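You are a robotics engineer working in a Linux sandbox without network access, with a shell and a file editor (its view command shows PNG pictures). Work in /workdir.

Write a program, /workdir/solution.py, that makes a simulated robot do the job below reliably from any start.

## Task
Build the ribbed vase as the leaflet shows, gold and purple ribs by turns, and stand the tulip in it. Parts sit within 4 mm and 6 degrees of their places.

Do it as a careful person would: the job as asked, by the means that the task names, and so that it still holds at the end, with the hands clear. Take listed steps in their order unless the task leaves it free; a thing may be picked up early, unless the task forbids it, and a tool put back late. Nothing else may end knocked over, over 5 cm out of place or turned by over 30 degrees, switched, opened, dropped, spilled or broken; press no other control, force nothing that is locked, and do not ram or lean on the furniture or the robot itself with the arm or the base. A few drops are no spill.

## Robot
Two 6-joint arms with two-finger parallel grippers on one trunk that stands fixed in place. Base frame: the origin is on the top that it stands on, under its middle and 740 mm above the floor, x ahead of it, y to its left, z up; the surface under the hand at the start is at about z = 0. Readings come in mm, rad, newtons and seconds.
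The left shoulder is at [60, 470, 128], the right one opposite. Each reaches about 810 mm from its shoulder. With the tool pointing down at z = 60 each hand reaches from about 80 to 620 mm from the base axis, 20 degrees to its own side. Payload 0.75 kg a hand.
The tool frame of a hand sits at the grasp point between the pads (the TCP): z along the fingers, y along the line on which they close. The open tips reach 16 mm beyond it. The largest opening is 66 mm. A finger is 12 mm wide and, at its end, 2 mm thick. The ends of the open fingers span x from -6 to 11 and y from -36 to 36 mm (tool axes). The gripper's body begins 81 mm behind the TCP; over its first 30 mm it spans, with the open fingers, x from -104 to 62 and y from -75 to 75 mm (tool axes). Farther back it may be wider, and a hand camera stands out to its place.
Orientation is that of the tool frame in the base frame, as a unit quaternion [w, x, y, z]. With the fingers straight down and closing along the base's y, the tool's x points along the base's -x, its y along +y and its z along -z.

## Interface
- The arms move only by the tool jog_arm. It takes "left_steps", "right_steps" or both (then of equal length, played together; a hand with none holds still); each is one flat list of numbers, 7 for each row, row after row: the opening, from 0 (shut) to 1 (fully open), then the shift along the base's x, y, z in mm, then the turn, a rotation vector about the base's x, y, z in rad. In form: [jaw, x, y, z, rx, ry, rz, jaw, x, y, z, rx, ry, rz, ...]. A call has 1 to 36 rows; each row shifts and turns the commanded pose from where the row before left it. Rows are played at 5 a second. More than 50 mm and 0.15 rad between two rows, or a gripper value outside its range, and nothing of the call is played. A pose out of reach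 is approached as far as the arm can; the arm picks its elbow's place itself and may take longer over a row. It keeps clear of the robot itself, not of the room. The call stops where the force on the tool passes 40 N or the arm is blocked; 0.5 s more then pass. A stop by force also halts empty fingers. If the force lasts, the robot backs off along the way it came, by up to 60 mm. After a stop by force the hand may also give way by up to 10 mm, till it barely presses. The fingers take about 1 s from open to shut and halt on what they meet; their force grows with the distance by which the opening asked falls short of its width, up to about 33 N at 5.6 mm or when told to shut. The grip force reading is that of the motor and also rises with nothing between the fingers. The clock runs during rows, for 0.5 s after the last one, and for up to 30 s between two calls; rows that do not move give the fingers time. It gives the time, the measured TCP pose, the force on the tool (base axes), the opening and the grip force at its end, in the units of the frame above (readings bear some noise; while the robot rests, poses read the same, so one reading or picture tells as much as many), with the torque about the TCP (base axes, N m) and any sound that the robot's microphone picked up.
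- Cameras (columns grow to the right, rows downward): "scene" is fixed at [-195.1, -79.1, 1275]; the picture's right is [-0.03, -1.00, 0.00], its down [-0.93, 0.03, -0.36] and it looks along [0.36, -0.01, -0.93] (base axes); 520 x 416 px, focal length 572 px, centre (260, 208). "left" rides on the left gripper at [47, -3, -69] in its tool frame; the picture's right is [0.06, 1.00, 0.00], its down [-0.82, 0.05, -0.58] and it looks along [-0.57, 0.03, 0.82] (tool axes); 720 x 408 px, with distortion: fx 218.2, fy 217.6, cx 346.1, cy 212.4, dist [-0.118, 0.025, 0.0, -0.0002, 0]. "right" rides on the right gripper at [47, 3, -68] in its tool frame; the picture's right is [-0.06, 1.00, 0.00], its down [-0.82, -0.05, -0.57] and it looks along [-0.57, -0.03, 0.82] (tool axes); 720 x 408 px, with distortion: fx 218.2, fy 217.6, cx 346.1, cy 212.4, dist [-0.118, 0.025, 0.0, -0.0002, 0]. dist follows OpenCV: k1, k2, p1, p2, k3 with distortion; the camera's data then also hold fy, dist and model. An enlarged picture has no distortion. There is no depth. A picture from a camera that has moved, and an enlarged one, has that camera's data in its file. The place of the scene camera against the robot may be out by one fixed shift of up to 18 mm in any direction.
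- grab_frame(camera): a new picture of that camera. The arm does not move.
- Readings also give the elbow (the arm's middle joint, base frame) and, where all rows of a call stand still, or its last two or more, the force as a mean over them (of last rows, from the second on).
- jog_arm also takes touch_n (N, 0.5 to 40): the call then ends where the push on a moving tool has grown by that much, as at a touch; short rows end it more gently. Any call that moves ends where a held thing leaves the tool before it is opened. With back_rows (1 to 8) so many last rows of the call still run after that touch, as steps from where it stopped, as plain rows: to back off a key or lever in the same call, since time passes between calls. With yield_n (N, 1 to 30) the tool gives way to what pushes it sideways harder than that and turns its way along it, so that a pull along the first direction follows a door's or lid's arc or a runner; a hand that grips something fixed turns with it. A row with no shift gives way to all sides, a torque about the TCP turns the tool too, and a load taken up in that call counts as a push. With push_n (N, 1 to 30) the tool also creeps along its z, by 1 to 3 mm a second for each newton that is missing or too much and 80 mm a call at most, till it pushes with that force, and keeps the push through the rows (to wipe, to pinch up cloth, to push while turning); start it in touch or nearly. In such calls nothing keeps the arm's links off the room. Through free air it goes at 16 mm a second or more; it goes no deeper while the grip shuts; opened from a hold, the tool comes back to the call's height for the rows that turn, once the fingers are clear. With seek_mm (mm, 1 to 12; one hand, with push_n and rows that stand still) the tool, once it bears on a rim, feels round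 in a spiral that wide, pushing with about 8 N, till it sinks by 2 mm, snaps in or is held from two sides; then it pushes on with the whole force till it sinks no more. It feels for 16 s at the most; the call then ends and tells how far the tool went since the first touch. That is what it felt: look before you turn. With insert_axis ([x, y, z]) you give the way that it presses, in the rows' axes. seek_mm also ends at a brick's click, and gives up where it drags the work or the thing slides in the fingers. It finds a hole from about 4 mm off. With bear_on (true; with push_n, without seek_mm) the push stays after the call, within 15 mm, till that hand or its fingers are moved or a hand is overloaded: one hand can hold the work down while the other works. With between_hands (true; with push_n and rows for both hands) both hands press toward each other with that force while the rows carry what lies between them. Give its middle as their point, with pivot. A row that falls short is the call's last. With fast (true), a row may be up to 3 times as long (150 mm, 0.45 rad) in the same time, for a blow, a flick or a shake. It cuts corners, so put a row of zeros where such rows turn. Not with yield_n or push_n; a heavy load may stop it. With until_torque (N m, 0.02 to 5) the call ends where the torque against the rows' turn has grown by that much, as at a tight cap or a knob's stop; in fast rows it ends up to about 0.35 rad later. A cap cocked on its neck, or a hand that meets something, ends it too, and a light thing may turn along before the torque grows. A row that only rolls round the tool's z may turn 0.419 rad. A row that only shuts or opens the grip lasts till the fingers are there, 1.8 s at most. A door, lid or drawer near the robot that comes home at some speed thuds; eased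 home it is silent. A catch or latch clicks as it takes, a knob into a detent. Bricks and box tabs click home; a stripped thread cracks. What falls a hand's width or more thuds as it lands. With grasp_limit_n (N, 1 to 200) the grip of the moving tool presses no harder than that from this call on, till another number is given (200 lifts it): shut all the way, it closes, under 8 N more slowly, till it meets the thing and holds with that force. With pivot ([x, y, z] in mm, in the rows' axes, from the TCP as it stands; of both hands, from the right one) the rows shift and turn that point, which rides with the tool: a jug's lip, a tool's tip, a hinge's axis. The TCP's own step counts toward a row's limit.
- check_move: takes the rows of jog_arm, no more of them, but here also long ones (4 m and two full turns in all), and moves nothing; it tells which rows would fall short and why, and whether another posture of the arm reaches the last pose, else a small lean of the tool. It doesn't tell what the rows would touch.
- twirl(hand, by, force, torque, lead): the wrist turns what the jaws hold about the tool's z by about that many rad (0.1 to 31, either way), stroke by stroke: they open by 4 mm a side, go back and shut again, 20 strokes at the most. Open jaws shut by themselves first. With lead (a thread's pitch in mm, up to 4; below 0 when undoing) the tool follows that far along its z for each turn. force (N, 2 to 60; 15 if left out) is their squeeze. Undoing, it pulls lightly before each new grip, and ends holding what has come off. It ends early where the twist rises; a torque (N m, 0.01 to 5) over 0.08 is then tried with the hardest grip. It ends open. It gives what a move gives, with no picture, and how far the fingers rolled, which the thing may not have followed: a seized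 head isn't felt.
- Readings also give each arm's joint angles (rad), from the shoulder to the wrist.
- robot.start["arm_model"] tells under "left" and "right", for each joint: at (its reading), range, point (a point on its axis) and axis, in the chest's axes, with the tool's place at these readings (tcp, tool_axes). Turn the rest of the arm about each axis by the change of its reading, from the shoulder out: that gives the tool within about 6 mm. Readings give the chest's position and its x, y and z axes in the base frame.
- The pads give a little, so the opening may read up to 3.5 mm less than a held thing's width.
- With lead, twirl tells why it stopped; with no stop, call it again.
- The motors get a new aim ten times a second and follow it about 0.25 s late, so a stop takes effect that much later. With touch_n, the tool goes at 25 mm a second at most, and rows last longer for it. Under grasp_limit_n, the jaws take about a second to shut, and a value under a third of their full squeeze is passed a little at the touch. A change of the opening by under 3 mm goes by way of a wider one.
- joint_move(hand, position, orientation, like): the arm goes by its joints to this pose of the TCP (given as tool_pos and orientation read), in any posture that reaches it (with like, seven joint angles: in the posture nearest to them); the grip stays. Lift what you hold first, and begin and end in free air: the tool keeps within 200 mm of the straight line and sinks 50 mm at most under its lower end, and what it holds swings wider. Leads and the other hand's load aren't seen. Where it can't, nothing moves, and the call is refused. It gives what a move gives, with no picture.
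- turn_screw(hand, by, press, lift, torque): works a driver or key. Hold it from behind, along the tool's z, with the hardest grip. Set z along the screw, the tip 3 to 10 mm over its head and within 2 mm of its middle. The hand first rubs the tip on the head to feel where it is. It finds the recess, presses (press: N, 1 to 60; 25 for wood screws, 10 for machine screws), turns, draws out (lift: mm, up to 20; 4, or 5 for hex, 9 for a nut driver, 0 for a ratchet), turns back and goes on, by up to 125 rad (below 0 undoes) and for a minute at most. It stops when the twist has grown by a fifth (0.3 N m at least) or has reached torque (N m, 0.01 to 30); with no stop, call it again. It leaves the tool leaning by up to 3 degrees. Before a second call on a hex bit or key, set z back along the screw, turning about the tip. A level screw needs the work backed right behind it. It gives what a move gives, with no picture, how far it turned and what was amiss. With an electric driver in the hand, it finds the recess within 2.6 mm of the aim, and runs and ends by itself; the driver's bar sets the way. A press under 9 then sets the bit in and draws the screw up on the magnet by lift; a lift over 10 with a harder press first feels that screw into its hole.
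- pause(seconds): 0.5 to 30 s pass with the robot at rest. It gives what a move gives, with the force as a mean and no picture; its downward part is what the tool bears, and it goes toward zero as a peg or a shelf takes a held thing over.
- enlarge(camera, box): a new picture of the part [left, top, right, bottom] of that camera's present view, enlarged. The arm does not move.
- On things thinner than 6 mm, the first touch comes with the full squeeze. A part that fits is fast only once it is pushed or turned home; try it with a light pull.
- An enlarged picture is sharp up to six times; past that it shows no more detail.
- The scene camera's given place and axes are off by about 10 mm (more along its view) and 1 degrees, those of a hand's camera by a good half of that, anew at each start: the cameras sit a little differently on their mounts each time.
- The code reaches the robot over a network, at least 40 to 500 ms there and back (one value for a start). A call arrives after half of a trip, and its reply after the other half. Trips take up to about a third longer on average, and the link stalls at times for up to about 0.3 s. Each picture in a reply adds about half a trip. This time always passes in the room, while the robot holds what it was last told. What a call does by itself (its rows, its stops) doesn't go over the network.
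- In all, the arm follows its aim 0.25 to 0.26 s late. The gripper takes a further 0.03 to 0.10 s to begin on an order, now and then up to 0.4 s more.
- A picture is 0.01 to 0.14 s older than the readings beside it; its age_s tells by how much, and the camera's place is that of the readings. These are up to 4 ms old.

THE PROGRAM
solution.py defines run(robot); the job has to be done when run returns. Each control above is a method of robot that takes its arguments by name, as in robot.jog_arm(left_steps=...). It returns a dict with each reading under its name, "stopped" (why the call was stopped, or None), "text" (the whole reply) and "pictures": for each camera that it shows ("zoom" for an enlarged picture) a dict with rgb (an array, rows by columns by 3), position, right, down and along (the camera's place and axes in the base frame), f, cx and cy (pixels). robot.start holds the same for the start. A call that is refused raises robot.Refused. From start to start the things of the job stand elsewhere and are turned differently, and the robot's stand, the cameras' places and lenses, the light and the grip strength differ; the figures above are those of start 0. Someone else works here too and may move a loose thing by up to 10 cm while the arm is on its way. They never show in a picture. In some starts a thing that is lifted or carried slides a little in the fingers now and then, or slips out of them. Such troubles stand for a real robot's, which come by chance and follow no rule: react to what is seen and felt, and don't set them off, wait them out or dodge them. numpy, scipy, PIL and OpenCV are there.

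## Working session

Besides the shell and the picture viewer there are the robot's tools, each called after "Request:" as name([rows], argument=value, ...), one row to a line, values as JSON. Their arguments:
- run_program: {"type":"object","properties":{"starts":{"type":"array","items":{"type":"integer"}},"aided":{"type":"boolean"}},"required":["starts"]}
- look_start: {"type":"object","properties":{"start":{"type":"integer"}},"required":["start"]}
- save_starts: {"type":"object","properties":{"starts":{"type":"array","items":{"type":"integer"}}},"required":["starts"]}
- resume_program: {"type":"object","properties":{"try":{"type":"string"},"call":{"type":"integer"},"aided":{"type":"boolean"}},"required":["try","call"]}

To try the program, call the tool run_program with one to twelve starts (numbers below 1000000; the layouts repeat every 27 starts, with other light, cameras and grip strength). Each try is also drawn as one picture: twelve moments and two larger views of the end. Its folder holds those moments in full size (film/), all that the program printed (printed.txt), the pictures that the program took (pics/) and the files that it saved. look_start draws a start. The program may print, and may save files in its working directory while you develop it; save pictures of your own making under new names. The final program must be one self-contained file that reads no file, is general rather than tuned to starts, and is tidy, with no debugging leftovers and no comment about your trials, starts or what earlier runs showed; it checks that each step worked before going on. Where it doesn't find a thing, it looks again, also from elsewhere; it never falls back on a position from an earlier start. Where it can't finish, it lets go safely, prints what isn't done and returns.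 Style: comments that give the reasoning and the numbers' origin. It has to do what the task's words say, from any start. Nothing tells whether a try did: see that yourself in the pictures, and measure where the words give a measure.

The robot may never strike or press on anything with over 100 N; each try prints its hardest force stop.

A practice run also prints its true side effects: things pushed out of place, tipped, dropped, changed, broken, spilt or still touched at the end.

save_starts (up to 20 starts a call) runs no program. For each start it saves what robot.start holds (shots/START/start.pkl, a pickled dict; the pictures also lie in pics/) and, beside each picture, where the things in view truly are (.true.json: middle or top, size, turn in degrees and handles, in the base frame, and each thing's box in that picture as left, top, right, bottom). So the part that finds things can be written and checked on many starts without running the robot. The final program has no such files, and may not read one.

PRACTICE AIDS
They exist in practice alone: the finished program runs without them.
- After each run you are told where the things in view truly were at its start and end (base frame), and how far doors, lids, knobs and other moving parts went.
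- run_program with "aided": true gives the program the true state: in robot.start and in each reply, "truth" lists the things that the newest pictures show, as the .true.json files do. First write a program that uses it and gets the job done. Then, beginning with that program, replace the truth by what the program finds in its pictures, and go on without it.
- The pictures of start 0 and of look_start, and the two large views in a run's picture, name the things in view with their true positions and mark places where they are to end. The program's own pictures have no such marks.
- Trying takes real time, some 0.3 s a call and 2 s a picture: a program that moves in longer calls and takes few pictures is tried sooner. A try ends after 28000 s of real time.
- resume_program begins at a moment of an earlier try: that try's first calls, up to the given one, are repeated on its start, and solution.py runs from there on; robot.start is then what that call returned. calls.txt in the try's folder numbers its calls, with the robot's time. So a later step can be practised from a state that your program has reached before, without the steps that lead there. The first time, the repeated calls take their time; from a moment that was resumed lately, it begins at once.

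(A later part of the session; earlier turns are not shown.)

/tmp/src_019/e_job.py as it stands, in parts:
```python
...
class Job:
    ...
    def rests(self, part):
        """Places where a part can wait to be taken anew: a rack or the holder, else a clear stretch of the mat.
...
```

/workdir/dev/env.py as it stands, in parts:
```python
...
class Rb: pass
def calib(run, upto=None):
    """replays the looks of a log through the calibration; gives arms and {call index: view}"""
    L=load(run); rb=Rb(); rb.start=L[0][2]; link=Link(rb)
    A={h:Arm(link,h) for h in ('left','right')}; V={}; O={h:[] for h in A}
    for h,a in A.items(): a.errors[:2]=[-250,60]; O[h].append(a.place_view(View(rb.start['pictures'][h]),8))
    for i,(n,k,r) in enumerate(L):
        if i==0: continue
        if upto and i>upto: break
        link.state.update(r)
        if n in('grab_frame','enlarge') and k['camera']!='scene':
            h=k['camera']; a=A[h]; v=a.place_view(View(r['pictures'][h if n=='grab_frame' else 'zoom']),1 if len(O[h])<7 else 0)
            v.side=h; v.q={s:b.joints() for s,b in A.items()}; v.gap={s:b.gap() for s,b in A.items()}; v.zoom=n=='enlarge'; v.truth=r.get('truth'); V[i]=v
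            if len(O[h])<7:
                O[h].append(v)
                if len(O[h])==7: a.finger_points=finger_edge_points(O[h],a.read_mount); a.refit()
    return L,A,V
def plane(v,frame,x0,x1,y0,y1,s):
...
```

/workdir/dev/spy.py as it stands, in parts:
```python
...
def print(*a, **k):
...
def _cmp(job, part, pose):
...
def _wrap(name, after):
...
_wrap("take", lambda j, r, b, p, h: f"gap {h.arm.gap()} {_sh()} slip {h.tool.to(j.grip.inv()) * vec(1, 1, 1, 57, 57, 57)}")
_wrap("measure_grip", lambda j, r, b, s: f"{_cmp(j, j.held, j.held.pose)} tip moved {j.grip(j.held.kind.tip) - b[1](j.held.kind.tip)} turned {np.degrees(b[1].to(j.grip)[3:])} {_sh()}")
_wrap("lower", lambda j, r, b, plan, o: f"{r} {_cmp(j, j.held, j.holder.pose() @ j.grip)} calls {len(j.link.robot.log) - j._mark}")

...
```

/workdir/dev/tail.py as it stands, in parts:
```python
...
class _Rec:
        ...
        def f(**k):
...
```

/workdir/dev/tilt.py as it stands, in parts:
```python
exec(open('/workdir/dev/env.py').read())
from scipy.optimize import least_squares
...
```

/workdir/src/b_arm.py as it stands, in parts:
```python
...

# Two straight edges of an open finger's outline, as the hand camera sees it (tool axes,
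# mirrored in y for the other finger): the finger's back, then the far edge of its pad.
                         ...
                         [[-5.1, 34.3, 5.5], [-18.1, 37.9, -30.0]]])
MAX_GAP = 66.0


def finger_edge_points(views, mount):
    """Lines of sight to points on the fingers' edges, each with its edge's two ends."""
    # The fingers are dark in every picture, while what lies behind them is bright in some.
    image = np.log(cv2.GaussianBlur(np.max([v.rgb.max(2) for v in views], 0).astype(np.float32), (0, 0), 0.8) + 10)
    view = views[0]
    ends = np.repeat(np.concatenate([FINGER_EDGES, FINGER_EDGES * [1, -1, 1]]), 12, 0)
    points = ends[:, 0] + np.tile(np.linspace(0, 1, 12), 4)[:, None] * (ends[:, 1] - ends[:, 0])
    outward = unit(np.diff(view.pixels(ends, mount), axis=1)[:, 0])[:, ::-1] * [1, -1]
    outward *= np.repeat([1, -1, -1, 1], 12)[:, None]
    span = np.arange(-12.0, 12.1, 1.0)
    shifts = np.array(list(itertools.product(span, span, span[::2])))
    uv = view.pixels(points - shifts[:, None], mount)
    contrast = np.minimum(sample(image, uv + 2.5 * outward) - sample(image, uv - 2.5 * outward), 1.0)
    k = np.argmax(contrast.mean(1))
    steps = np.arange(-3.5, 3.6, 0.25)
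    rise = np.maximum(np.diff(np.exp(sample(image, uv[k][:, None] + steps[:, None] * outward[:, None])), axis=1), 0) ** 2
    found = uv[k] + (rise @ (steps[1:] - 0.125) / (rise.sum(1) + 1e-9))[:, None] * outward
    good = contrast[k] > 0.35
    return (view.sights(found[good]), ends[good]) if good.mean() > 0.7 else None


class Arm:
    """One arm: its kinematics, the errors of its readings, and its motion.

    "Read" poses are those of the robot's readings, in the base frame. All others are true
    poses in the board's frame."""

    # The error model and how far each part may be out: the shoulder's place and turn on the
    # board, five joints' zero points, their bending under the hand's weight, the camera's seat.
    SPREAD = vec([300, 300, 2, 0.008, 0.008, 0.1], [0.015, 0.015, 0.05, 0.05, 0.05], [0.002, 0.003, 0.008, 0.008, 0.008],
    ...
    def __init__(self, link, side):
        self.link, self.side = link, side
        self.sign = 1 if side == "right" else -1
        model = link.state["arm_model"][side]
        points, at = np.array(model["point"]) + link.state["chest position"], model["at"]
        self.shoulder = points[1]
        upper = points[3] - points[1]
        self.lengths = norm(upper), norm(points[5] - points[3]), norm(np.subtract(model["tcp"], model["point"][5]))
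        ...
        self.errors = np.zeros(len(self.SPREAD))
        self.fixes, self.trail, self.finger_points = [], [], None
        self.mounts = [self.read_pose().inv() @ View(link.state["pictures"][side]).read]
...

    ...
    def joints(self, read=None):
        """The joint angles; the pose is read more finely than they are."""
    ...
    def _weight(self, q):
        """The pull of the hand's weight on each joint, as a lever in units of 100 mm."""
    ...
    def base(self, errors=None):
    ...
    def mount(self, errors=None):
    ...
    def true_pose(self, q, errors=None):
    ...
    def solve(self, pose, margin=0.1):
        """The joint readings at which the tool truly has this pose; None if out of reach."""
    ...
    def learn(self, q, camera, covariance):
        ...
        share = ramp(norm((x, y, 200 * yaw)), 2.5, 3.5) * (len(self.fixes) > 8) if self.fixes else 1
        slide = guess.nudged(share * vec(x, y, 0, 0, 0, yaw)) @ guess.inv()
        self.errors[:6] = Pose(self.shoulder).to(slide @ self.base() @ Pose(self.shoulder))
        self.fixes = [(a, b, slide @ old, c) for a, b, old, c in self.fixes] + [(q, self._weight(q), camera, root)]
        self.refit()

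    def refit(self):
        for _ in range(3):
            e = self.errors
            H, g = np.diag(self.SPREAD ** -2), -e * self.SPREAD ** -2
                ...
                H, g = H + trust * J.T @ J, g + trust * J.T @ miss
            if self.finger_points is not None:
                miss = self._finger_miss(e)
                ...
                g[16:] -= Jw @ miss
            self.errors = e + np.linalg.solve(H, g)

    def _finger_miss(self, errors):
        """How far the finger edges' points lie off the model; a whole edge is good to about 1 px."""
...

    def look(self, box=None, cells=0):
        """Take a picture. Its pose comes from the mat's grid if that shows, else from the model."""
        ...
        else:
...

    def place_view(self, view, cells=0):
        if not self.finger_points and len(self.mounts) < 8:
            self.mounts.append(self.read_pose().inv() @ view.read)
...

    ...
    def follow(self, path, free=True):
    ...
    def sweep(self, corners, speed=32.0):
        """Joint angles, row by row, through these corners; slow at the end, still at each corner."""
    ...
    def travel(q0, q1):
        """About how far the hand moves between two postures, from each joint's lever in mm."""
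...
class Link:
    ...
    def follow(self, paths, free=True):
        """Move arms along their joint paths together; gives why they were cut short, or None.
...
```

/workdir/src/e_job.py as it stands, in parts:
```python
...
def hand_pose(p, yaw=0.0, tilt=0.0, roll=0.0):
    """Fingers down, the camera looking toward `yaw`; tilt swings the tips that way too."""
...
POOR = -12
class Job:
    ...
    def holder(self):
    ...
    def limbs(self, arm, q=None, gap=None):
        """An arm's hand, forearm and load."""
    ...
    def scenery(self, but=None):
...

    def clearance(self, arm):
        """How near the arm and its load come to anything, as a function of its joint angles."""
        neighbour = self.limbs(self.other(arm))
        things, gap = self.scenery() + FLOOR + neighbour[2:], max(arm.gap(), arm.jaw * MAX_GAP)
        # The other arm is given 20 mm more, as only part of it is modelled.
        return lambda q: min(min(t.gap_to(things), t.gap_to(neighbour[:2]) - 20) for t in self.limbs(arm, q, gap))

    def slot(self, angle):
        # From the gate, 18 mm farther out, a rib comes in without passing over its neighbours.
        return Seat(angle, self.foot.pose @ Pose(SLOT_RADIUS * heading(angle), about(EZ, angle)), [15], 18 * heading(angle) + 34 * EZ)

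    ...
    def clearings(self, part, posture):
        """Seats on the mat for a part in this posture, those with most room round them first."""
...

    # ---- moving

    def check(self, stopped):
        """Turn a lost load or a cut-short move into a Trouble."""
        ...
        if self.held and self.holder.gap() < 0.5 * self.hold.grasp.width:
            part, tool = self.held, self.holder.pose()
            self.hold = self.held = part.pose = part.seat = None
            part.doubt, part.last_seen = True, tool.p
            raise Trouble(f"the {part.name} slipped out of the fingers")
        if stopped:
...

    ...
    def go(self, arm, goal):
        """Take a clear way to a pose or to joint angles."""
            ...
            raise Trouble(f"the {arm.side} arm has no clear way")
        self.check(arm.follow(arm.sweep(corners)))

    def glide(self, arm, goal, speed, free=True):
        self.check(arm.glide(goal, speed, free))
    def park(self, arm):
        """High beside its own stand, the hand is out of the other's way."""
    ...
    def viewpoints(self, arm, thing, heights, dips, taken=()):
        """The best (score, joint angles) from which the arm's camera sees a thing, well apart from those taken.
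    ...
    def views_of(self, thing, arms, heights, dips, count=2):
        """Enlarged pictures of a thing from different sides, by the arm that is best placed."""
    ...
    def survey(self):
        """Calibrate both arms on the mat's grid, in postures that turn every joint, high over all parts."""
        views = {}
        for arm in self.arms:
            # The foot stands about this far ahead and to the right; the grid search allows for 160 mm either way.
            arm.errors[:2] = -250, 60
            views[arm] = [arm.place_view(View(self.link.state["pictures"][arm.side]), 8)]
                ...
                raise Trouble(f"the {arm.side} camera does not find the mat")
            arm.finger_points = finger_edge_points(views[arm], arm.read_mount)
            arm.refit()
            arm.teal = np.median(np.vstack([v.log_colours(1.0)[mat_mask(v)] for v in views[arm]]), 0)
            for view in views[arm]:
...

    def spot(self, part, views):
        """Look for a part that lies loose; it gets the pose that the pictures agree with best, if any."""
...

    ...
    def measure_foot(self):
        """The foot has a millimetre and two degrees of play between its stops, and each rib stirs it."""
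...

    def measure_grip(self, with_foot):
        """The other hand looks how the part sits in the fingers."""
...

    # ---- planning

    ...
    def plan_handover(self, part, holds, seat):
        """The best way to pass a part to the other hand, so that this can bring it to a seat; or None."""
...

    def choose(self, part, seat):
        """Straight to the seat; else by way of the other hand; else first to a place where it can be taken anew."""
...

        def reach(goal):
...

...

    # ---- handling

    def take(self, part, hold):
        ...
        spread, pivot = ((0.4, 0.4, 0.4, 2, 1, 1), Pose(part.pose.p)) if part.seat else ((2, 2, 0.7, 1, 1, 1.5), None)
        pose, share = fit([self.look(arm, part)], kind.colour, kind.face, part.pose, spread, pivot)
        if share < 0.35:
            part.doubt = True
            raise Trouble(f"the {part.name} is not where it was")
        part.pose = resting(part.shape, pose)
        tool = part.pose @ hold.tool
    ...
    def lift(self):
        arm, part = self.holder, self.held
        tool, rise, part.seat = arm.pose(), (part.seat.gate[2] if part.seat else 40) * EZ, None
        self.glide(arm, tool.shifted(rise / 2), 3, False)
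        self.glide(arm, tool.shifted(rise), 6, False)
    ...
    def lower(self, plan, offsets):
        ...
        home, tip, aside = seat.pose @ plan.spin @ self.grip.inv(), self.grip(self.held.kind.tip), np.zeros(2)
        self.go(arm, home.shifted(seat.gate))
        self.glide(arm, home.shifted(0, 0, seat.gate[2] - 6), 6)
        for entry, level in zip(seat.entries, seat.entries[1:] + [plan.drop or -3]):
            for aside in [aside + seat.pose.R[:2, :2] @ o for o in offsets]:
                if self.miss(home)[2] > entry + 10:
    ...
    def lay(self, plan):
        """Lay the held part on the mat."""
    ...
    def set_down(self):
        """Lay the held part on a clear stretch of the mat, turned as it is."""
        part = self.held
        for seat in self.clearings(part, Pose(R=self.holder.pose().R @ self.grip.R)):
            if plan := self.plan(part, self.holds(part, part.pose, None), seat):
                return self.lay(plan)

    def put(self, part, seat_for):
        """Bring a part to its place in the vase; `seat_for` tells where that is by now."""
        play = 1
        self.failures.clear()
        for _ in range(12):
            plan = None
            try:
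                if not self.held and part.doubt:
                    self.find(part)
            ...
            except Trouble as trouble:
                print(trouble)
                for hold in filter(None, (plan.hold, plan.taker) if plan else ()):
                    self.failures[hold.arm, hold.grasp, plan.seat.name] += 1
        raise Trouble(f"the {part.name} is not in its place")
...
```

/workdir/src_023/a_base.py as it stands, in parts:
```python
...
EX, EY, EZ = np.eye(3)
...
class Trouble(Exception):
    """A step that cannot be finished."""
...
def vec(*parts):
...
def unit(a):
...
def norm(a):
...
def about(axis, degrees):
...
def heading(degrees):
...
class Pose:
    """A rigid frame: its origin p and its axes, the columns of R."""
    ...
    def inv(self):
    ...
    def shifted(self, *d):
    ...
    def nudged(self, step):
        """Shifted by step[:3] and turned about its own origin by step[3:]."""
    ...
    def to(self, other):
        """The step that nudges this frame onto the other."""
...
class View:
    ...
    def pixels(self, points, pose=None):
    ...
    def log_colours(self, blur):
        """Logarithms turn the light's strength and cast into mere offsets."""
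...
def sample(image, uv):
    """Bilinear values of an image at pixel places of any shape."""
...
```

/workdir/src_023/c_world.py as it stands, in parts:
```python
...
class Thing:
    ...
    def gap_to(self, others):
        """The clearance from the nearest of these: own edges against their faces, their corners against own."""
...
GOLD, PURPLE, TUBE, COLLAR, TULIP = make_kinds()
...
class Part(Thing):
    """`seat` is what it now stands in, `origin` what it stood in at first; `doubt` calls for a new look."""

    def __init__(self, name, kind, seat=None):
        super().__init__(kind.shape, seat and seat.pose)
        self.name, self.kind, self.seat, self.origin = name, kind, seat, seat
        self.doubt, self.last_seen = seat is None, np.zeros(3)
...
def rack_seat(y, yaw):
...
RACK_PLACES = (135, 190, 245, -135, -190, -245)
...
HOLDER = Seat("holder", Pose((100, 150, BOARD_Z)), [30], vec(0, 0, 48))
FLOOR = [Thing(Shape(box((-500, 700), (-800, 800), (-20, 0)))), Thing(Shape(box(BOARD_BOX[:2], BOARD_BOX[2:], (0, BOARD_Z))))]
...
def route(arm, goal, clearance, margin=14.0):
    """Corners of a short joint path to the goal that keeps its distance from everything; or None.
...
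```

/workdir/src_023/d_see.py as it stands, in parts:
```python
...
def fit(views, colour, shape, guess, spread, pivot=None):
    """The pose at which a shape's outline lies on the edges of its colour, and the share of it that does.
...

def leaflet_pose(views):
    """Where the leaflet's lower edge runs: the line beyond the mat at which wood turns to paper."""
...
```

```bash
cd /workdir && python3 - <<'E'
p='src/b_arm.py'; s=open(p).read()
def rep(a,b,n=1):
    global s
    assert s.count(a)==n,(a,s.count(a)); s=s.replace(a,b)
def cut(a,b):
    global s
    i=s.index(a); j=s.index(b,i); s=s[:i]+s[j:]
cut("# Two straight edges of an open finger","MAX_GAP = 66.0")
cut("def finger_edge_points","class Arm:")
cut("            if self.finger_points is not None:","            self.errors = e + np.linalg.solve(H, g)")
cut("    def _finger_miss","    def look(")
rep("self.fixes, self.trail, self.finger_points = [], [], None","self.fixes, self.trail = [], []")
rep("if not self.finger_points and len(self.mounts) < 8:","if len(self.mounts) < 7:")
open(p,'w').write(s)
p='src/e_job.py'; s=open(p).read()
rep('''            arm.finger_points = finger_edge_points(views[arm], arm.read_mount)
            arm.refit()
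''','')
open(p,'w').write(s)
p='dev/env.py'; s=open(p).read()
rep("                if len(O[h])==7: a.finger_points=finger_edge_points(O[h],a.read_mount); a.refit()\n","")
open(p,'w').write(s)
E
cat > dev/model.py <<'E'
# how well the model predicts each new fix
exec(open('/workdir/dev/env.py').read())
_learn=Arm.learn
verbose=sys.argv[1] in('left','right') and sys.argv.pop(1)
for run in sys.argv[1:]:
    RAW={'left':[], 'right':[]}
    def learn(arm,q,camera,cov):
        m=(arm.true_pose(q)@arm.mount()).to(camera); first=arm.fixes and arm.fixes[0][2]
        _learn(arm,q,camera,cov); sl=first.to(arm.fixes[0][2])*vec(1,1,1,57,57,57) if first else np.zeros(6)
        b=[(t['centre'][:2],t['yaw']) for t in arm.link.state.get('truth') or [] if 'board' in t['name']]
        RAW[arm.side].append((m,np.sqrt(np.trace(cov[:3,:3])),sl,q,b,arm.link.state['time_s']))
    Arm.learn=learn
    L,A,V=calib(run)
    for h,a in A.items():
        M=np.array([r[0] for r in RAW[h][7:] if r[1]<1]); d=np.linalg.norm(M[:,:3],axis=1)
        print(f"{run} {h} n{len(M)} med {np.median(d):.1f} p90 {np.percentile(d,90):.1f} max {d.max():.1f} tilt {np.degrees(a.errors[3:5])} slides",[(int(r[5]),np.round(r[2][[0,1,5]],1).tolist()) for r in RAW[h] if abs(r[2]).max()>.05],flush=True)
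        if verbose==h:
            for m,sd,sl,q,b,t in RAW[h]: print(int(t),np.round(q,1),m*vec(1,1,1,57,57,57),round(sd,1),sl[[0,1,5]],b)
E
export OMP_NUM_THREADS=1; (python3 dev/model.py right 020_start3 > /tmp/o1.txt 2>&1 & python3 dev/model.py 023_start104 021_start41 021_start62 020_start1 023_start103 > /tmp/o2.txt 2>&1; wait); cat /tmp/o1.txt /tmp/o2.txt | cut -c1-250
```

```text
020_start3 left n66 med 1.0 p90 2.1 max 3.3 tilt [-0.1 -0.1] slides [(631, [-0.4, 2.0, -0.0])]
020_start3 right n32 med 2.5 p90 6.6 max 8.8 tilt [-0.   0.5] slides [(324, [-3.5, 1.4, 0.0]), (332, [0.7, 0.5, -0.0]), (448, [5.7, 10.3, 0.0]), (533, [-1.1, 2.7, 0.1]), (776, [-3.6, -1.8, -0.2]), (801, [2.1, 6.8, 0.1]), (876, [-2.9, 6.3, -0.1]), (88
7 [1.1 0.3 1.3 0.  1.6 1.1] [ 28.9 -17.8  11.6  -0.6  -2.1  -1.2] 0.4 [0. 0. 0.] [([240.0, 0.0], -90.0)]
12 [ 0.9  0.2  1.3  0.   1.8 -0.1] [  6.2 -24.6   0.8   0.   -0.3   0.1] 0.6 [ 0. -0.  0.] [([240.0, 0.0], -90.0)]
19 [ 1.1  0.3  1.2 -0.2  1.6  1.8] [ -8.1 -27.4   3.1   0.   -0.4   0.3] 0.6 [0. 0. 0.] [([240.0, 0.0], -90.0)]
26 [ 1.   0.3  1.4  0.   1.5 -0.7] [-11.4 -24.8   0.6   0.3   1.6  -0. ] 0.5 [0. 0. 0.] [([240.0, 0.0], -90.0)]
32 [0.7 0.1 1.6 0.4 1.6 0.6] [-13.4 -20.4  -5.1   0.1   0.7   0.9] 0.5 [ 0. -0.  0.] [([240.0, 0.0], -90.0)]
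37 [ 1.2  0.1  1.6 -0.4  1.4  0.8] [ 10.6 -23.5  -0.6   0.1  -0.5  -0.5] 0.3 [ 0. -0.  0.] [([240.0, 0.0], -90.0)]
218 [ 0.8  0.3  1.5  0.5  1.1 -1.3] [-0.8  0.5  4.3  0.3 -0.7 -0. ] 0.3 [ 0.  0. -0.] [([240.0, 0.0], -90.0)]
218 [ 0.8  0.3  1.5  0.5  1.1 -1.3] [-0.1 -1.   1.7 -0.  -0.1  0. ] 0.4 [0. 0. 0.] [([240.0, 0.0], -90.0)]
226 [ 1.2  0.   1.6 -0.   1.3  0.2] [ 2.7 -3.2  0.9  0.4 -0.1  0.1] 0.5 [ 0. -0.  0.] [([240.0, 0.0], -90.0)]
226 [ 1.2  0.   1.6 -0.   1.3  0.2] [ 1.1 -1.9  1.8  0.1  0.1 -0.1] 0.3 [ 0.  0. -0.] [([240.0, 0.0], -90.0)]
226 [ 1.2  0.   1.6 -0.   1.3  0.2] [-0.  -0.4 -0.1  0.1 -0.1  0. ] 0.5 [0. 0. 0.] [([240.0, 0.0], -90.0)]
226 [ 1.2  0.   1.6 -0.   1.3  0.2] [-0.2 -0.   0.8 -0.1 -0.  -0.1] 0.1 [0. 0. 0.] [([240.0, 0.0], -90.0)]
324 [ 1.   0.1  1.6  0.2  1.4 -0.9] [-2.8  2.6  0.7 -0.3  0.1  0. ] 0.6 [-3.5  1.4  0. ] [([240.0, 0.0], -90.0)]
324 [ 1.   0.1  1.6  0.2  1.4 -0.9] [ 0.8 -0.7  1.  -0.1  0.1 -0. ] 0.3 [ 0.  0. -0.] [([240.0, 0.0], -90.0)]
332 [ 1.6  0.   1.9 -0.3  0.8  0.7] [ 2.2  1.3  1.3  0.1 -0.  -0. ] 0.3 [ 0.7  0.5 -0. ] [([240.0, 0.0], -90.0)]
332 [ 1.6  0.   1.9 -0.3  0.8  0.7] [ 0.6 -0.7  1.4  0.   0.1 -0.1] 0.5 [ 0.  0. -0.] [([240.0, 0.0], -90.0)]
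332 [ 1.6  0.   1.9 -0.3  0.8  0.7] [ 0.4 -0.   0.7  0.1  0.  -0. ] 0.3 [0. 0. 0.] [([240.0, 0.0], -90.0)]
332 [ 1.6  0.   1.9 -0.3  0.8  0.7] [ 0.2  0.3  0.4 -0.  -0.  -0.1] 0.1 [0. 0. 0.] [([240.0, 0.0], -90.0)]
448 [ 1.1  0.2  1.3  0.4  1.  -0.6] [ 3.6  3.5  7.3  0.6 -0.3 -0.1] 1.7 [ 5.7 10.3  0. ] [([240.0, 0.0], -90.0)]
533 [ 1.4  0.6  0.9 -0.1  1.5  0.9] [-2.9  2.9 -7.8 -0.1 -0.2  0.1] 0.4 [-1.1  2.7  0.1] [([240.0, 0.0], -90.0)]
533 [ 1.4  0.6  0.9 -0.1  1.5  0.9] [-0.8 -0.1 -3.6  0.2 -0.1  0. ] 0.3 [0. 0. 0.] [([240.0, 0.0], -90.0)]
776 [ 1.6 -0.2  2.1 -0.5  1.3  1.8] [-4.9  0.7  0.7 -1.  -0.3 -0.4] 0.2 [-3.6 -1.8 -0.2] [([241.0, -3.0], -90.0)]
776 [ 1.6 -0.2  2.1 -0.5  1.3  1.8] [-0.4  2.4  1.1 -0.7 -0.2 -0.2] 0.1 [ 0. -0. -0.] [([241.0, -3.0], -90.0)]
801 [ 1.5  0.4  1.6 -0.5  0.9  1.2] [ 1.9  6.5 -0.2  0.1 -0.1  0.1] 0.2 [2.1 6.8 0.1] [([241.0, -3.0], -90.0)]
819 [ 1.5  0.4  1.6 -0.5  0.9  1.2] [-0.2 -0.1 -0.2  0.1 -0.1  0. ] 0.2 [-0.  0.  0.] [([241.0, -3.0], -90.0)]
819 [ 1.5  0.4  1.6 -0.5  0.9  1.2] [-0.1  0.1 -0.1 -0.  -0.1 -0. ] 0.1 [ 0.  0. -0.] [([241.0, -3.0], -90.0)]
876 [ 1.2  0.1  1.8  0.2  0.9 -0.5] [-3.2  5.8  0.4  0.2 -0.1 -0.1] 0.3 [-2.9  6.3 -0.1] [([241.0, -3.0], -90.0)]
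876 [ 1.2  0.1  1.8  0.2  0.9 -0.5] [ 0.1 -0.7  0.6  0.  -0.1  0. ] 0.2 [0. 0. 0.] [([241.0, -3.0], -90.0)]
885 [ 1.4  0.8  0.8 -0.   1.7  2.2] [-3.3  4.  -4.1  0.1 -0.   0. ] 0.3 [-2.7  4.3  0. ] [([241.0, -3.0], -90.0)]
885 [ 1.4  0.8  0.8 -0.   1.7  2.2] [-1.  -0.2 -2.7  0.2 -0.   0.1] 0.1 [-0.  0.  0.] [([241.0, -3.0], -90.0)]
964 [ 0.8  0.1  1.4  0.6  1.3 -1.1] [ 2.6 -5.7  3.7  0.1 -0.2 -0.1] 1.5 [ 3.7 -3.8 -0.2] [([241.0, -3.0], -90.0)]
964 [ 0.8  0.1  1.4  0.6  1.3 -1.1] [-1.3 -2.2  4.5 -0.1 -0.3  0. ] 1.3 [-0.  0.  0.] [([241.0, -3.0], -90.0)]
972 [ 1.3  0.1  1.2 -0.   1.7  0.3] [-0.3 -3.1 -0.7  0.1 -0.1  0.3] 1.1 [-0.  -0.8  0.1] [([241.0, -3.0], -90.0)]
972 [ 1.3  0.1  1.2 -0.   1.7  0.3] [-1.3 -2.5 -0.3  0.  -0.1  0.1] 1.2 [ 0.  0. -0.] [([241.0, -3.0], -90.0)]
972 [ 1.3  0.1  1.2 -0.   1.7  0.3] [-0.3 -2.  -0.6  0.1 -0.1  0.2] 1.1 [0. 0. 0.] [([241.0, -3.0], -90.0)]
972 [ 1.3  0.1  1.2 -0.   1.7  0.3] [-0.  -1.1  0.2 -0.1 -0.1  0.1] 0.2 [0. 0. 0.] [([241.0, -3.0], -90.0)]
1103 [ 0.7  0.3  1.   0.2  1.7 -1.3] [-0.7 -2.  -1.  -0.1  0.3  0.1] 0.8 [-2.7 -2.7  0.1] [([241.0, -3.0], -90.0)]
1103 [ 0.7  0.3  1.   0.2  1.7 -1.3] [ 1.2 -0.5 -0.8 -0.   0.2  0.1] 0.9 [ 0.  0. -0.] [([241.0, -3.0], -90.0)]
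1112 [ 1.1 -0.3  2.   0.2  0.8 -0.3] [ 3.   2.4  3.5  0.  -0.2 -0.2] 0.7 [ 4.3  2.5 -0. ] [([241.0, -3.0], -90.0)]
1186 [ 0.8  0.4  1.4  0.2  1.1 -0.9] [-0.8 -2.2 -0.9  0.  -0.1  0.1] 0.2 [ 0. -0.  0.] [([241.0, -3.0], -90.0)]
1186 [ 0.8  0.4  1.4  0.2  1.1 -0.9] [-0.3 -2.4 -0.7  0.1 -0.1  0. ] 0.1 [ 0. -0. -0.] [([241.0, -3.0], -90.0)]
1328 [ 0.9  0.5  1.1  0.4  1.5 -1.5] [-6.3 -1.2  0.2  0.   0.1  0. ] 0.3 [-6.7 -1.2  0. ] [([241.0, -3.0], -90.0)]
1328 [ 0.9  0.5  1.1  0.4  1.5 -1.5] [-0.  -0.1  0.1  0.   0.  -0. ] 0.3 [0. 0. 0.] [([241.0, -3.0], -90.0)]
1334 [ 1.1  0.2  1.5  0.2  1.1 -0.6] [ 5.   0.9 -0.   0.1  0.  -0. ] 0.4 [ 5.   1.3 -0. ] [([241.0, -3.0], -90.0)]
1334 [ 1.1  0.2  1.5  0.2  1.1 -0.6] [-0.4 -0.7 -0.1  0.1 -0.1 -0. ] 0.4 [0. 0. 0.] [([241.0, -3.0], -90.0)]
023_start104 left n54 med 0.9 p90 1.8 max 2.3 tilt [-0.2  0.1] slides []
023_start104 right n94 med 0.9 p90 1.6 max 4.8 tilt [0.3 0.1] slides []
021_start41 left n46 med 0.8 p90 1.4 max 2.0 tilt [0.1 0.1] slides []
021_start41 right n75 med 0.8 p90 1.4 max 4.3 tilt [-0.1 -0. ] slides []
021_start62 left n55 med 0.9 p90 2.3 max 3.5 tilt [-0.   0.3] slides []
021_start62 right n70 med 0.9 p90 1.7 max 4.6 tilt [-0. -0.] slides []
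020_start1 left n50 med 0.9 p90 1.8 max 3.2 tilt [-0.1 -0.3] slides []
020_start1 right n80 med 0.9 p90 1.7 max 4.6 tilt [ 0.2 -0.7] slides []
023_start103 left n48 med 0.8 p90 1.5 max 3.0 tilt [-0.1 -0.5] slides []
023_start103 right n84 med 1.2 p90 2.3 max 3.5 tilt [ 0.1 -0.1] slides [(647, [1.1, 1.1, -0.1])]
```

```bash
cd /workdir && python3 - <<'E'
def rep(a,b,n=1):
    global s
    assert s.count(a)==n,(a,s.count(a)); s=s.replace(a,b)
def between(a,b,new):
    global s
    i=s.index(a); j=s.index(b,i); s=s[:i]+new+s[j:]
p='src/b_arm.py'; s=open(p).read()
rep("self.fixes, self.trail = [], []","self.fixes, self.trail, self.snags = [], [], []")
rep('''        slide = guess.nudged(share * vec(x, y, 0, 0, 0, yaw)) @ guess.inv()
        self.errors[:6] = Pose(self.shoulder).to(slide @ self.base() @ Pose(self.shoulder))
        self.fixes = [(a, b, slide @ old, c) for a, b, old, c in self.fixes] + [(q, self._weight(q), camera, root)]
        self.refit()

    def refit(self):
        for _ in range(3):
''','''        self.slide(guess.nudged(share * vec(x, y, 0, 0, 0, yaw)) @ guess.inv())
        self.fixes.append((q, self._weight(q), camera, root))
        self.refit(3)

    def slide(self, move):
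        """Move the arm against the mat, and all its fixes with it."""
        self.errors[:6] = Pose(self.shoulder).to(move @ self.base() @ Pose(self.shoulder))
        self.fixes = [(q, weight, move @ camera, root) for q, weight, camera, root in self.fixes]

    def weed(self):
        """Drop the fixes that the others outvote, as one on the wrong square would be."""
        self.refit(40)
        self.fixes = [fix for fix in self.fixes if norm((self.true_pose(fix[0]) @ self.mount()).p - fix[2].p) < 6]
        self.refit(10)

    def refit(self, rounds):
        for _ in range(rounds):
''')
open(p,'w').write(s)

p='src/c_world.py'; s=open(p).read()
rep('''    """`seat` is what it now stands in, `origin` what it stood in at first; `doubt` calls for a new look."""''',
    '''    """`seat` is what it stands in, `last_seat` what it was last in or over; `doubt` calls for a new look."""''')
rep("self.name, self.kind, self.seat, self.origin = name, kind, seat, seat","self.name, self.kind, self.seat, self.last_seat = name, kind, seat, seat")
open(p,'w').write(s)

p='src/d_see.py'; s=open(p).read()
rep('''def leaflet_pose(views):''','''def mouth_is_at_bottom(view, pose):
    """Whether a fallen tube lies end for end to this pose: at its mouth, the bore and the rim differ in shade."""
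    light, ring = view.log_colours(1.0).mean(2), np.array([heading(a) for a in range(0, 360, 20)])
    for end, outward in ((158 * EZ, 1), (0 * EZ, -1)):
        if outward * pose.R[:, 2] @ unit(view.pose.p - pose(end)) > 0.4:
            bore, rim = (np.median(sample(light, view.pixels(pose(end + r * ring)))) for r in (3.5, 10.4))
            return (abs(bore - rim) > 0.08) == (outward < 0)
    return False


def leaflet_pose(views):''')
open(p,'w').write(s)

p='src/e_job.py'; s=open(p).read()
between("    def clearance(self, arm):","    def slot(",'''    def clearance(self, arm):
        """How near the arm and its load come to anything, as a function of its joint angles."""
        neighbour = self.limbs(self.other(arm))
        things, gap = self.scenery() + FLOOR + neighbour[2:], max(arm.gap(), arm.jaw * MAX_GAP)
        # The other arm is given 20 mm more, as only part of it is modelled; so is a spot where this one was stopped.
        return lambda q: min([min(t.gap_to(things), t.gap_to(neighbour[:2]) - 20) for t in self.limbs(arm, q, gap)]
                             + [arm.travel(q, snag) - 20 for snag in arm.snags])

''')
rep('''    # ---- moving
''','''    def rests(self, part):
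        """Free places where a part can be put down and taken anew; if it can stand, then where it stands."""
        stands = [rack_seat(y, yaw) for y in RACK_PLACES for yaw in (0, 180) if part.shape is GOLD.shape]
        stands += [HOLDER] * (part.kind is TUBE)
        taken = [other.seat.name for other in self.parts if other.seat]
        return [seat for seat in stands if seat.name not in taken] or self.clearings(part, part.kind.lying[0])

    # ---- moving
''')
rep('''            part, tool = self.held, self.holder.pose()
            self.hold = self.held = part.pose = part.seat = None
            part.doubt, part.last_seen = True, tool.p
''','''            part, seat = self.held, self.held.last_seat
            part.doubt, part.last_seen = True, self.holder.pose()(self.grip.p)
            # Lost over a seat, it may have dropped straight into it.
            part.seat = seat if seat and norm((seat.pose.p - part.last_seen)[:2]) < 60 else None
            self.hold, self.held, part.pose = None, None, part.seat and seat.pose
''')
rep('''        self.check(arm.follow(arm.sweep(corners)))

    def glide''','''        self.traverse(arm, corners)

    def traverse(self, arm, corners):
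        """Follow a route. Where it is cut short the arm backs off by 50 mm, and shuns that spot from then on."""
        start, path = arm.joints(), arm.sweep(corners)
        stopped = arm.follow(path)
        if stopped:
            here = arm.joints()
            arm.snags.append(here)
            done = path[:np.argmin(arm.travel(here, np.array(path)))]
            arm.follow(arm.sweep([next((q for q in reversed(done) if arm.travel(here, q) > 50), start)], 12), False)
        self.check(stopped)

    def glide''')
rep('''                self.check(arm.follow(arm.sweep(corners)))
''','''                self.traverse(arm, corners)
''')
rep('''        for arm in self.arms:
            if len(arm.fixes) < 3:''','''        for arm in self.arms:
            arm.weed()
            if len(arm.fixes) < 3:''')
rep('''    def spot(self, part, views):''','''    def take_stock(self):
        """After a mishap: has the part in hand slid, and has the mat, perhaps by whole squares?"""
        if self.held:
            self.measure_grip(False, (40, 40, 40))
        arm = self.other(self.holder or self.arms[1])
        if not self.held:
            self.park(self.other(arm))
        before, clearance = arm.base(), self.clearance(arm)
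        postures = (arm.solve(hand_pose((20, -arm.sign * y, 250))) for y in (140, 200, 260))
        self.go(arm, next((q for q in postures if q is not None and clearance(q) > 18), arm.joints()))
        arm.look(cells=3)
        if norm((move := arm.base() @ before.inv()).p[:2]) > 4:
            self.other(arm).slide(move)
            for thing in self.furniture[-2:]:
                thing.pose = move @ thing.pose

    def spot(self, part, views):''')
between("    def measure_grip(self, with_foot):","    # ---- planning",'''    def measure_grip(self, with_foot, rises=(0, 40, 40)):
        """The other hand looks how the part sits in the fingers; it is raised while the view is poor."""
        arm, viewer, part = self.holder, self.other(self.holder), self.held
        best = (None, 0.0)
        for count, rise in enumerate(rises, 1):
            if rise and arm.solve(higher := arm.pose().shifted(rise * EZ), 0.03) is not None:
                self.go(arm, higher)
            part.pose = arm.look().tool @ self.grip
            # A rib held across its width faces the hand's own camera.
            views = [self.look(arm, part)] if part.shape is GOLD.shape and self.hold.grasp.width > 40 else []
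            score = self.viewpoints(viewer, part, (30, 45, 15), (0, 15))[0]
            if score > POOR or (count == len(rises) and not views):
                views += self.views_of(part, [viewer], (30, 45, 15), (0, 15))
            if views:
                if with_foot:
                    self.measure_foot()
                best = max(best, self.fit_grip(views), key=lambda f: f[1])
                if best[1] > 0.7:
                    break
        if best[1] < 0.35:
            raise Trouble(f"the {part.name} cannot be made out in the fingers")
        part.pose, self.grip = arm.pose() @ best[0], best[0]

    def fit_grip(self, views):
        """The held part's pose in the tool's frame, and the share of its outline that bears this out."""
        arm, kind, tool = self.holder, self.held.kind, self.holder.pose()
        # The holding arm creeps by a millimetre or two meanwhile, so each view is moved along with it.
        for view in views:
            view.pose = tool @ arm.pose(view.joints[arm]).inv() @ view.pose
        # It can only have slid along the pads and turned between them; a flat one cannot even rock.
        best, rock = (None, 0.0), 0.5 if self.hold.grasp.width < 6 else 1.5
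        for angle in (0, 12, -12, 25, -25, 40, -40):
            guess = tool @ Pose(R=about(EY, angle)) @ self.grip
            pose, share = fit(views, kind.colour, kind.face, guess, (4, 0.7, 4, rock, 5, rock), tool)
            best = max(best, (tool.inv() @ pose, share), key=lambda f: f[1])
            if share > 0.7:
                break
        return best

''')
between("    def choose(self, part, seat):","    # ---- handling",'''    def reach(self, part, holds, seat):
        """The best way to a seat, straight or by way of the other hand; or None."""
        best = self.plan(part, copy.copy(holds), seat)
        if not best or best.score < POOR:
            other = self.plan_handover(part, copy.copy(holds), seat)
            best = other if other and (not best or other.score - 3 > best.score) else best
        return best

    def choose(self, part, seat):
        """The way to the seat; failing that, to a place from which there is one."""
        def holds(pose, source):
            return itertools.tee(self.holds(part, pose, source), 1)[0]

        now = holds(part.pose, part.seat)
        best = self.reach(part, now, seat)
        if not best and not part.seat:
            detours = [(plan, rest) for rest in self.rests(part) if (plan := self.reach(part, now, rest))]
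            best = next((plan for plan, rest in sorted(detours, key=lambda d: -d[0].score)
                         if self.reach(part, holds(rest.pose, rest if rest.entries else None), seat)), None)
        if not best:
            part.doubt = True
            raise Trouble(f"no grasp brings the {part.name} to its place")
        return best

''')
rep('''        pose, share = fit([self.look(arm, part)], kind.colour, kind.face, part.pose, spread, pivot)
        if share < 0.35:
            part.doubt = True
            raise Trouble(f"the {part.name} is not where it was")
''','''        view = self.look(arm, part)
        pose, share = fit([view], kind.colour, kind.face, part.pose, spread, pivot)
        if share < 0.35:
            part.doubt = True
            raise Trouble(f"the {part.name} is not where it was")
        if kind is TUBE and not (part.seat or giver) and mouth_is_at_bottom(view, pose):
            part.pose = pose @ Pose(158 * EZ, about(EX, 180))
            raise Trouble("the tube lies the other way round")
''')
rep('''        tool, rise, part.seat = arm.pose(), (part.seat.gate[2] if part.seat else 40) * EZ, None
''','''        tool, rise = arm.pose(), (part.seat.gate[2] if part.seat else 40) * EZ
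        part.seat, part.last_seat = None, part.seat
''')
rep('''        self.go(arm, home.shifted(seat.gate))
        self.glide(arm, home.shifted(0, 0, seat.gate[2] - 6), 6)
''','''        self.go(arm, home.shifted(seat.gate))
        self.held.last_seat = seat
        self.glide(arm, home.shifted(0, 0, seat.gate[2] - 6), 6)
''')
rep('''        """Lay the held part on a clear stretch of the mat, turned as it is."""
        part = self.held
        for seat in self.clearings(part, Pose(R=self.holder.pose().R @ self.grip.R)):
            if plan := self.plan(part, self.holds(part, part.pose, None), seat):
                return self.lay(plan)
''','''        """Lay the held part on a clear stretch of the mat, flat if the hand allows, else turned as it is."""
        part = self.held
        for posture in part.kind.lying + [Pose(R=self.holder.pose().R @ self.grip.R)]:
            for seat in self.clearings(part, posture):
                if plan := self.plan(part, self.holds(part, part.pose, None), seat):
                    return self.lay(plan)
''')
rep('''        play = 1
        self.failures.clear()
        for _ in range(12):
            plan = None
            try:
''','''        play, shaken = 1, False
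        self.failures.clear()
        for arm in self.arms:
            arm.snags.clear()
        for _ in range(16):
            plan = None
            # What stops the arms again and again is not to be pushed aside.
            if sum(len(arm.snags) for arm in self.arms) > 4:
                break
            try:
                if shaken:
                    shaken = False
                    self.take_stock()
''')
rep('''                print(trouble)
''','''                print(trouble)
                shaken = plan is not None
''')
open(p,'w').write(s)
p='dev/spy.py'; s=open(p).read()
rep('lambda j, r, b, s: f"{_cmp(j, j.held, j.held.pose)} tip','lambda j, r, b, *s: f"{_cmp(j, j.held, j.held.pose)} tip')
rep('_wrap("lower",','_wrap("take_stock", lambda j, r, b: f"base {[a.base().p for a in j.arms]}")\n_wrap("lower",')
open(p,'w').write(s)
p='dev/env.py'; s=open(p).read()
rep("                O[h].append(v)\n","                O[h].append(v)\n                if len(O[h])==7: a.weed()\n")
open(p,'w').write(s)
E
export OMP_NUM_THREADS=1; python3 dev/model.py 020_start3 023_start105 | cut -c1-250; cat dev/mkdrop.py; cat dev/fake.py
```

```text
020_start3 left n66 med 1.0 p90 2.1 max 3.3 tilt [-0.1 -0.1] slides [(631, [-0.4, 2.0, -0.0])]
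020_start3 right n31 med 2.0 p90 4.6 max 5.7 tilt [0.4 0.4] slides [(660, [-2.6, 3.6, -0.1]), (758, [3.8, -4.8, 0.1]), (764, [-1.2, 3.9, -0.0]), (964, [0.0, -4.2, 0.0]), (972, [0.6, 0.9, -0.0]), (1103, [-1.0, 4.6, -0.0]), (1186, [0.6, -0.7, 0.0]), (1
023_start105 left n34 med 0.7 p90 1.4 max 2.3 tilt [-0.3  0.2] slides []
023_start105 right n33 med 0.8 p90 1.6 max 2.3 tilt [ 0.1 -1.1] slides []
# mkdrop.py "start:part,carry,frac;part,carry,frac" ...
import sys,pickle
D={}
for a in sys.argv[1:]:
    s,r=a.split(':'); st=pickle.load(open(f'/workdir/shots/{s}/start.pkl','rb'))
    D[tuple(st['left_tool_pos'])]=[eval(x) for x in r.split(';')]
open('/workdir/dev/drop.py','w').write(open('/workdir/dev/drop_tpl.py').read().replace('= DROPS','= '+repr(D)))
# kinematic stand-in: checks plans and routes on all layouts
exec(open('/workdir/dev/env.py').read())
from layouts import layout
def make(s):
    global RNG; RNG=np.random.default_rng(s); s%=27
    rb=Rb(); rb.start=pickle.load(open(f'/workdir/shots/{s}/start.pkl','rb'))
    T=layout(s)
    if s+27<40:
        for k,v in layout(s+27).items(): T.setdefault(k,v)
    F=vec(T['teal vase tube']['centre'])-[100,150,87]; job=Job(rb)
    for a in job.arms:
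        a.errors[:2]=-F[:2]; a.errors[4:14]=RNG.normal(0,0.7*Arm.SPREAD[4:14]); a.q=a.joints(); a.g=66.
        a.joints=lambda read=None,a=a:a.q; a.gap=lambda a=a:a.g
    lf=T.get('vase leaflet',{'centre':F+[295,0,0],'yaw':-90})
    job.furniture+=[Thing(STANDS,job.arms[1].base()),Thing(LEAFLET,Pose((lf['centre'][0]-F[0]-93,0,0),about(EZ,lf['yaw']+90)))]
    c,t=T['gold vase collar'],T['red glitter tulip']
    p=vec(c['centre'])-F; out=unit(vec(-1 if p[0]<-100 else int(p[0]>145),-int(p[1]<-300),0)+1e-9)
    R=turn(np.cross(EZ,out)*math.radians(c['tilt'])); job.parts[7].pose=Pose(p-R@[0,0,6.5],R)
    R=about(EZ,t['yaw'])@about(EX,t['tilt']); job.parts[8].pose=Pose(vec(t['centre'])-F-R@[0,0,111],R)
    return job,F
def go(job,arm,goal):
    q=arm.solve(goal,0.03) if isinstance(goal,Pose) else goal
    t=time.time(); c=None if q is None else route(arm,q,job.clearance(arm))
    if c is None: raise Trouble(f'no way line {sys._getframe(1).f_lineno} {arm.side} clear {job.clearance(arm)(arm.q):.0f} {q is not None and job.clearance(arm)(q)}')
    job.stat.append((len(c),time.time()-t)); arm.q=q; arm.g=arm.jaw*66 if arm is not job.holder else job.hold.grasp.width
def grab(job,part,h):
    a,g=h.arm,h.grasp; giver=job.holder
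    if not giver: job.park(job.other(a))
    a.jaw=g.opening/66; tool=part.pose@h.tool
    job.go(a,backed(tool,h.clear)); a.q=a.solve(tool if giver else tool.shifted(0,0,part.seat.gate[2] if part.seat else 40),-0.1)
    old=job.hold; job.hold,job.held,job.grip=h,part,h.tool.inv(); a.g=g.width; a.jaw=0; part.seat=None
    if giver: giver.g=old.grasp.release; giver.jaw=giver.g/66; giver.q=giver.solve(backed(giver.pose(),old.clear),-0.1); job.park(giver)
def view(job,part,out):
    o=job.other(job.holder); part.pose=job.holder.pose()@job.grip; vs=[]; o.jaw=1.
    for i in range(2):
        sc,q=job.viewpoints(o,part,(30,45,15),(0,15),vs)
        if q is None: out.append('NOVIEW'); break
        if sc<-9: out.append('v%.0f'%sc)
        vs.append((o.true_pose(q)@o.mount()).p)
        try: job.go(o,q)
        except Trouble: out.append('NOWAY')
def tell(g): return f"h{g.tool.p[2]:.0f}t{round(math.degrees(math.acos(-g.tool.R[2,2]))*np.sign(-g.tool.R[0,2]+1e-9))}"
def play(job,part,seat,out):
    for k in range(5):
        t=time.time(); p=job.choose(part,seat); a=p.hold.arm; g=p.hold.grasp
        out.append(f'{a.side[0]}>{p.seat.name}({p.score:.0f} {tell(g)}{" d%d"%p.drop if p.drop else ""}'+(f" room{room_between(p.hold,p.taker):.0f}" if p.taker else '')+')')
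        job.tp+=time.time()-t
        if not job.held: grab(job,part,p.hold)
        job.go(a,p.seat.pose.shifted(p.seat.gate)@p.spin@p.hold.tool)
        if p.seat.name!='mat': view(job,part,out)
        if p.taker: grab(job,part,p.taker); continue
        job.park(job.other(a))
        job.grip=Pose().nudged(RNG.normal(0,vec(1.5,0.5,1.5,0.005,0.02,0.005)))@job.grip
        p=job.plan(part,job.holds(part,part.pose,None),p.seat)
        if p is None: out.append('REPLAN'); continue
        home=p.seat.pose@p.spin@p.hold.tool
        job.go(a,home.shifted(p.seat.gate))
        job.hold=job.held=None; part.pose,part.seat=p.seat.pose,p.seat if p.seat.entries else None
        a.q=a.solve(backed(home.shifted(0,0,p.drop),p.hold.clear)); a.g=g.release; a.jaw=a.g/66
        if p.seat.name==seat.name: return
if __name__=='__main__':
  Job.go=go
  for s in map(int,sys.argv[1:]):
    job,F=make(s); job.stat=[]; job.tp=0; out=[]; t=time.time()
    try:
        for part,angle in zip(job.parts,(270,30,150,90,330,210)): play(job,part,job.slot(angle),out)
        for part in job.parts[6:]: play(job,part,job.middle_seat(part),out)
        job.leave()
    except Trouble as e: out.append(str(e))
    print(s,F[:2],' '.join(out),'| legs',max(c for c,_ in job.stat),'t route %.0f plan %.0f all %.0f'%(sum(c for _,c in job.stat),job.tp,time.time()-t),flush=True)
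```

```bash
cd /workdir && cat > /tmp/t1.py <<'E'
exec(open('/workdir/dev/env.py').read())
_w=Arm.weed
def weed(a):
    def res(): return [((a.true_pose(f[0])@a.mount()).to(f[2])[:3]) for f in a.fixes]
    print(a.side,'before',np.array(res()).tolist().__len__(),*res()); a.refit(40); print('L1',*res()); _w(a); print('after',*res(),a.errors[:3],np.degrees(a.errors[3:16]),a.errors[16:19])
Arm.weed=weed
L,A,V=calib('020_start3',18)
print([(i,v.side,v.fixed) for i,v in V.items()])
rb=Rb(); rb.start=L[0][2]
class Rp:
    class Refused(Exception): pass
    def __init__(s,L): s.L,s.i,s.start=L,0,L[0][2]
    def __getattr__(s,name):
        def f(**k): s.i+=1; return s.L[s.i][2]
        return f
j=Job(Rp(L)); j.survey()
E
python3 /tmp/t1.py
```

```text
left before 6 [ 0.8 -0.6  1.1] [ 0.4 -0.4  0.3] [ 0.6  0.1 -0.2] [-0.2 -0.2  0.2] [-0.7  0.3 -0.3] [-1.3  0.8 -1.1]
L1 [ 0.8 -0.6  1.1] [ 0.4 -0.4  0.3] [ 0.6  0.1 -0.2] [-0.2 -0.2  0.2] [-0.7  0.3 -0.3] [-1.3  0.8 -1.1]
after [ 0.8 -0.6  1.1] [ 0.4 -0.4  0.3] [ 0.6  0.1 -0.2] [-0.2 -0.2  0.2] [-0.7  0.3 -0.3] [-1.3  0.8 -1.1] [-212.1    0.6    0. ] [ 0.5  0.1 -0.3 -0.1  0.   0.6  1.2  0.6 -0.  -0.1 -0.5 -0.1 -0.1] [ 2.8  2.4 -1. ]
right before 6 [ 1.1 25.9 -1.1] [ 1.6 12.1 -1.3] [-0.1  0.2  0.4] [-0.7 -3.2 -0.7] [ -4.  -10.9  -2. ] [  5.4 -12.3   1.4]
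L1 [ 1.8 27.1 -1.1] [ 2.1 14.2 -1.2] [0.1 0.8 0.6] [-0.5 -0.8 -0.5] [-3.4 -9.4 -1.9] [  6.3 -10.8   1.4]
after [-0.   0.   0.5] [ 0.2 -0.2 -0.5] [-223.5   30.2    0.7] [ 0.9  0.5 -1.8 -1.3  0.6 -2.8 -0.3 -0.7 -0.1  0.3  0.1  0.   0. ] [16.6  5.2 -6.4]
[(2, 'left', True), (3, 'right', True), (5, 'left', True), (6, 'right', True), (8, 'left', False), (9, 'right', True), (11, 'left', True), (12, 'right', True), (14, 'left', True), (15, 'right', True), (17, 'left', True), (18, 'right', True)]
left before 6 [ 0.8 -0.6  1.1] [ 0.4 -0.4  0.3] [ 0.6  0.1 -0.2] [-0.2 -0.2  0.2] [-0.7  0.3 -0.3] [-1.3  0.8 -1.1]
L1 [ 0.8 -0.6  1.1] [ 0.4 -0.4  0.3] [ 0.6  0.1 -0.2] [-0.2 -0.2  0.2] [-0.7  0.3 -0.3] [-1.3  0.8 -1.1]
after [ 0.8 -0.6  1.1] [ 0.4 -0.4  0.3] [ 0.6  0.1 -0.2] [-0.2 -0.2  0.2] [-0.7  0.3 -0.3] [-1.3  0.8 -1.1] [-212.1    0.6    0. ] [ 0.5  0.1 -0.3 -0.1  0.   0.6  1.2  0.6 -0.  -0.1 -0.5 -0.1 -0.1] [ 2.8  2.4 -1. ]
right before 4 [0.7 0.3 0.2] [ 1.1  0.3 -0. ] [-0.7 -0.1 -0. ] [-0.6 -0.6 -0.3]
L1 [0.8 0.3 0.2] [ 1.2  0.3 -0. ] [-0.7 -0.1 -0. ] [-0.6 -0.5 -0.3]
after [0.8 0.3 0.2] [ 1.2  0.3 -0. ] [-0.7 -0.1 -0. ] [-0.6 -0.5 -0.3] [-214.1    0.7   -0.3] [-0.2  0.3  0.9 -0.8  0.1 -2.1 -0.4  2.   0.  -0.  -0.   0.  -0.1] [  7.2   0.6 -11.6]
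```

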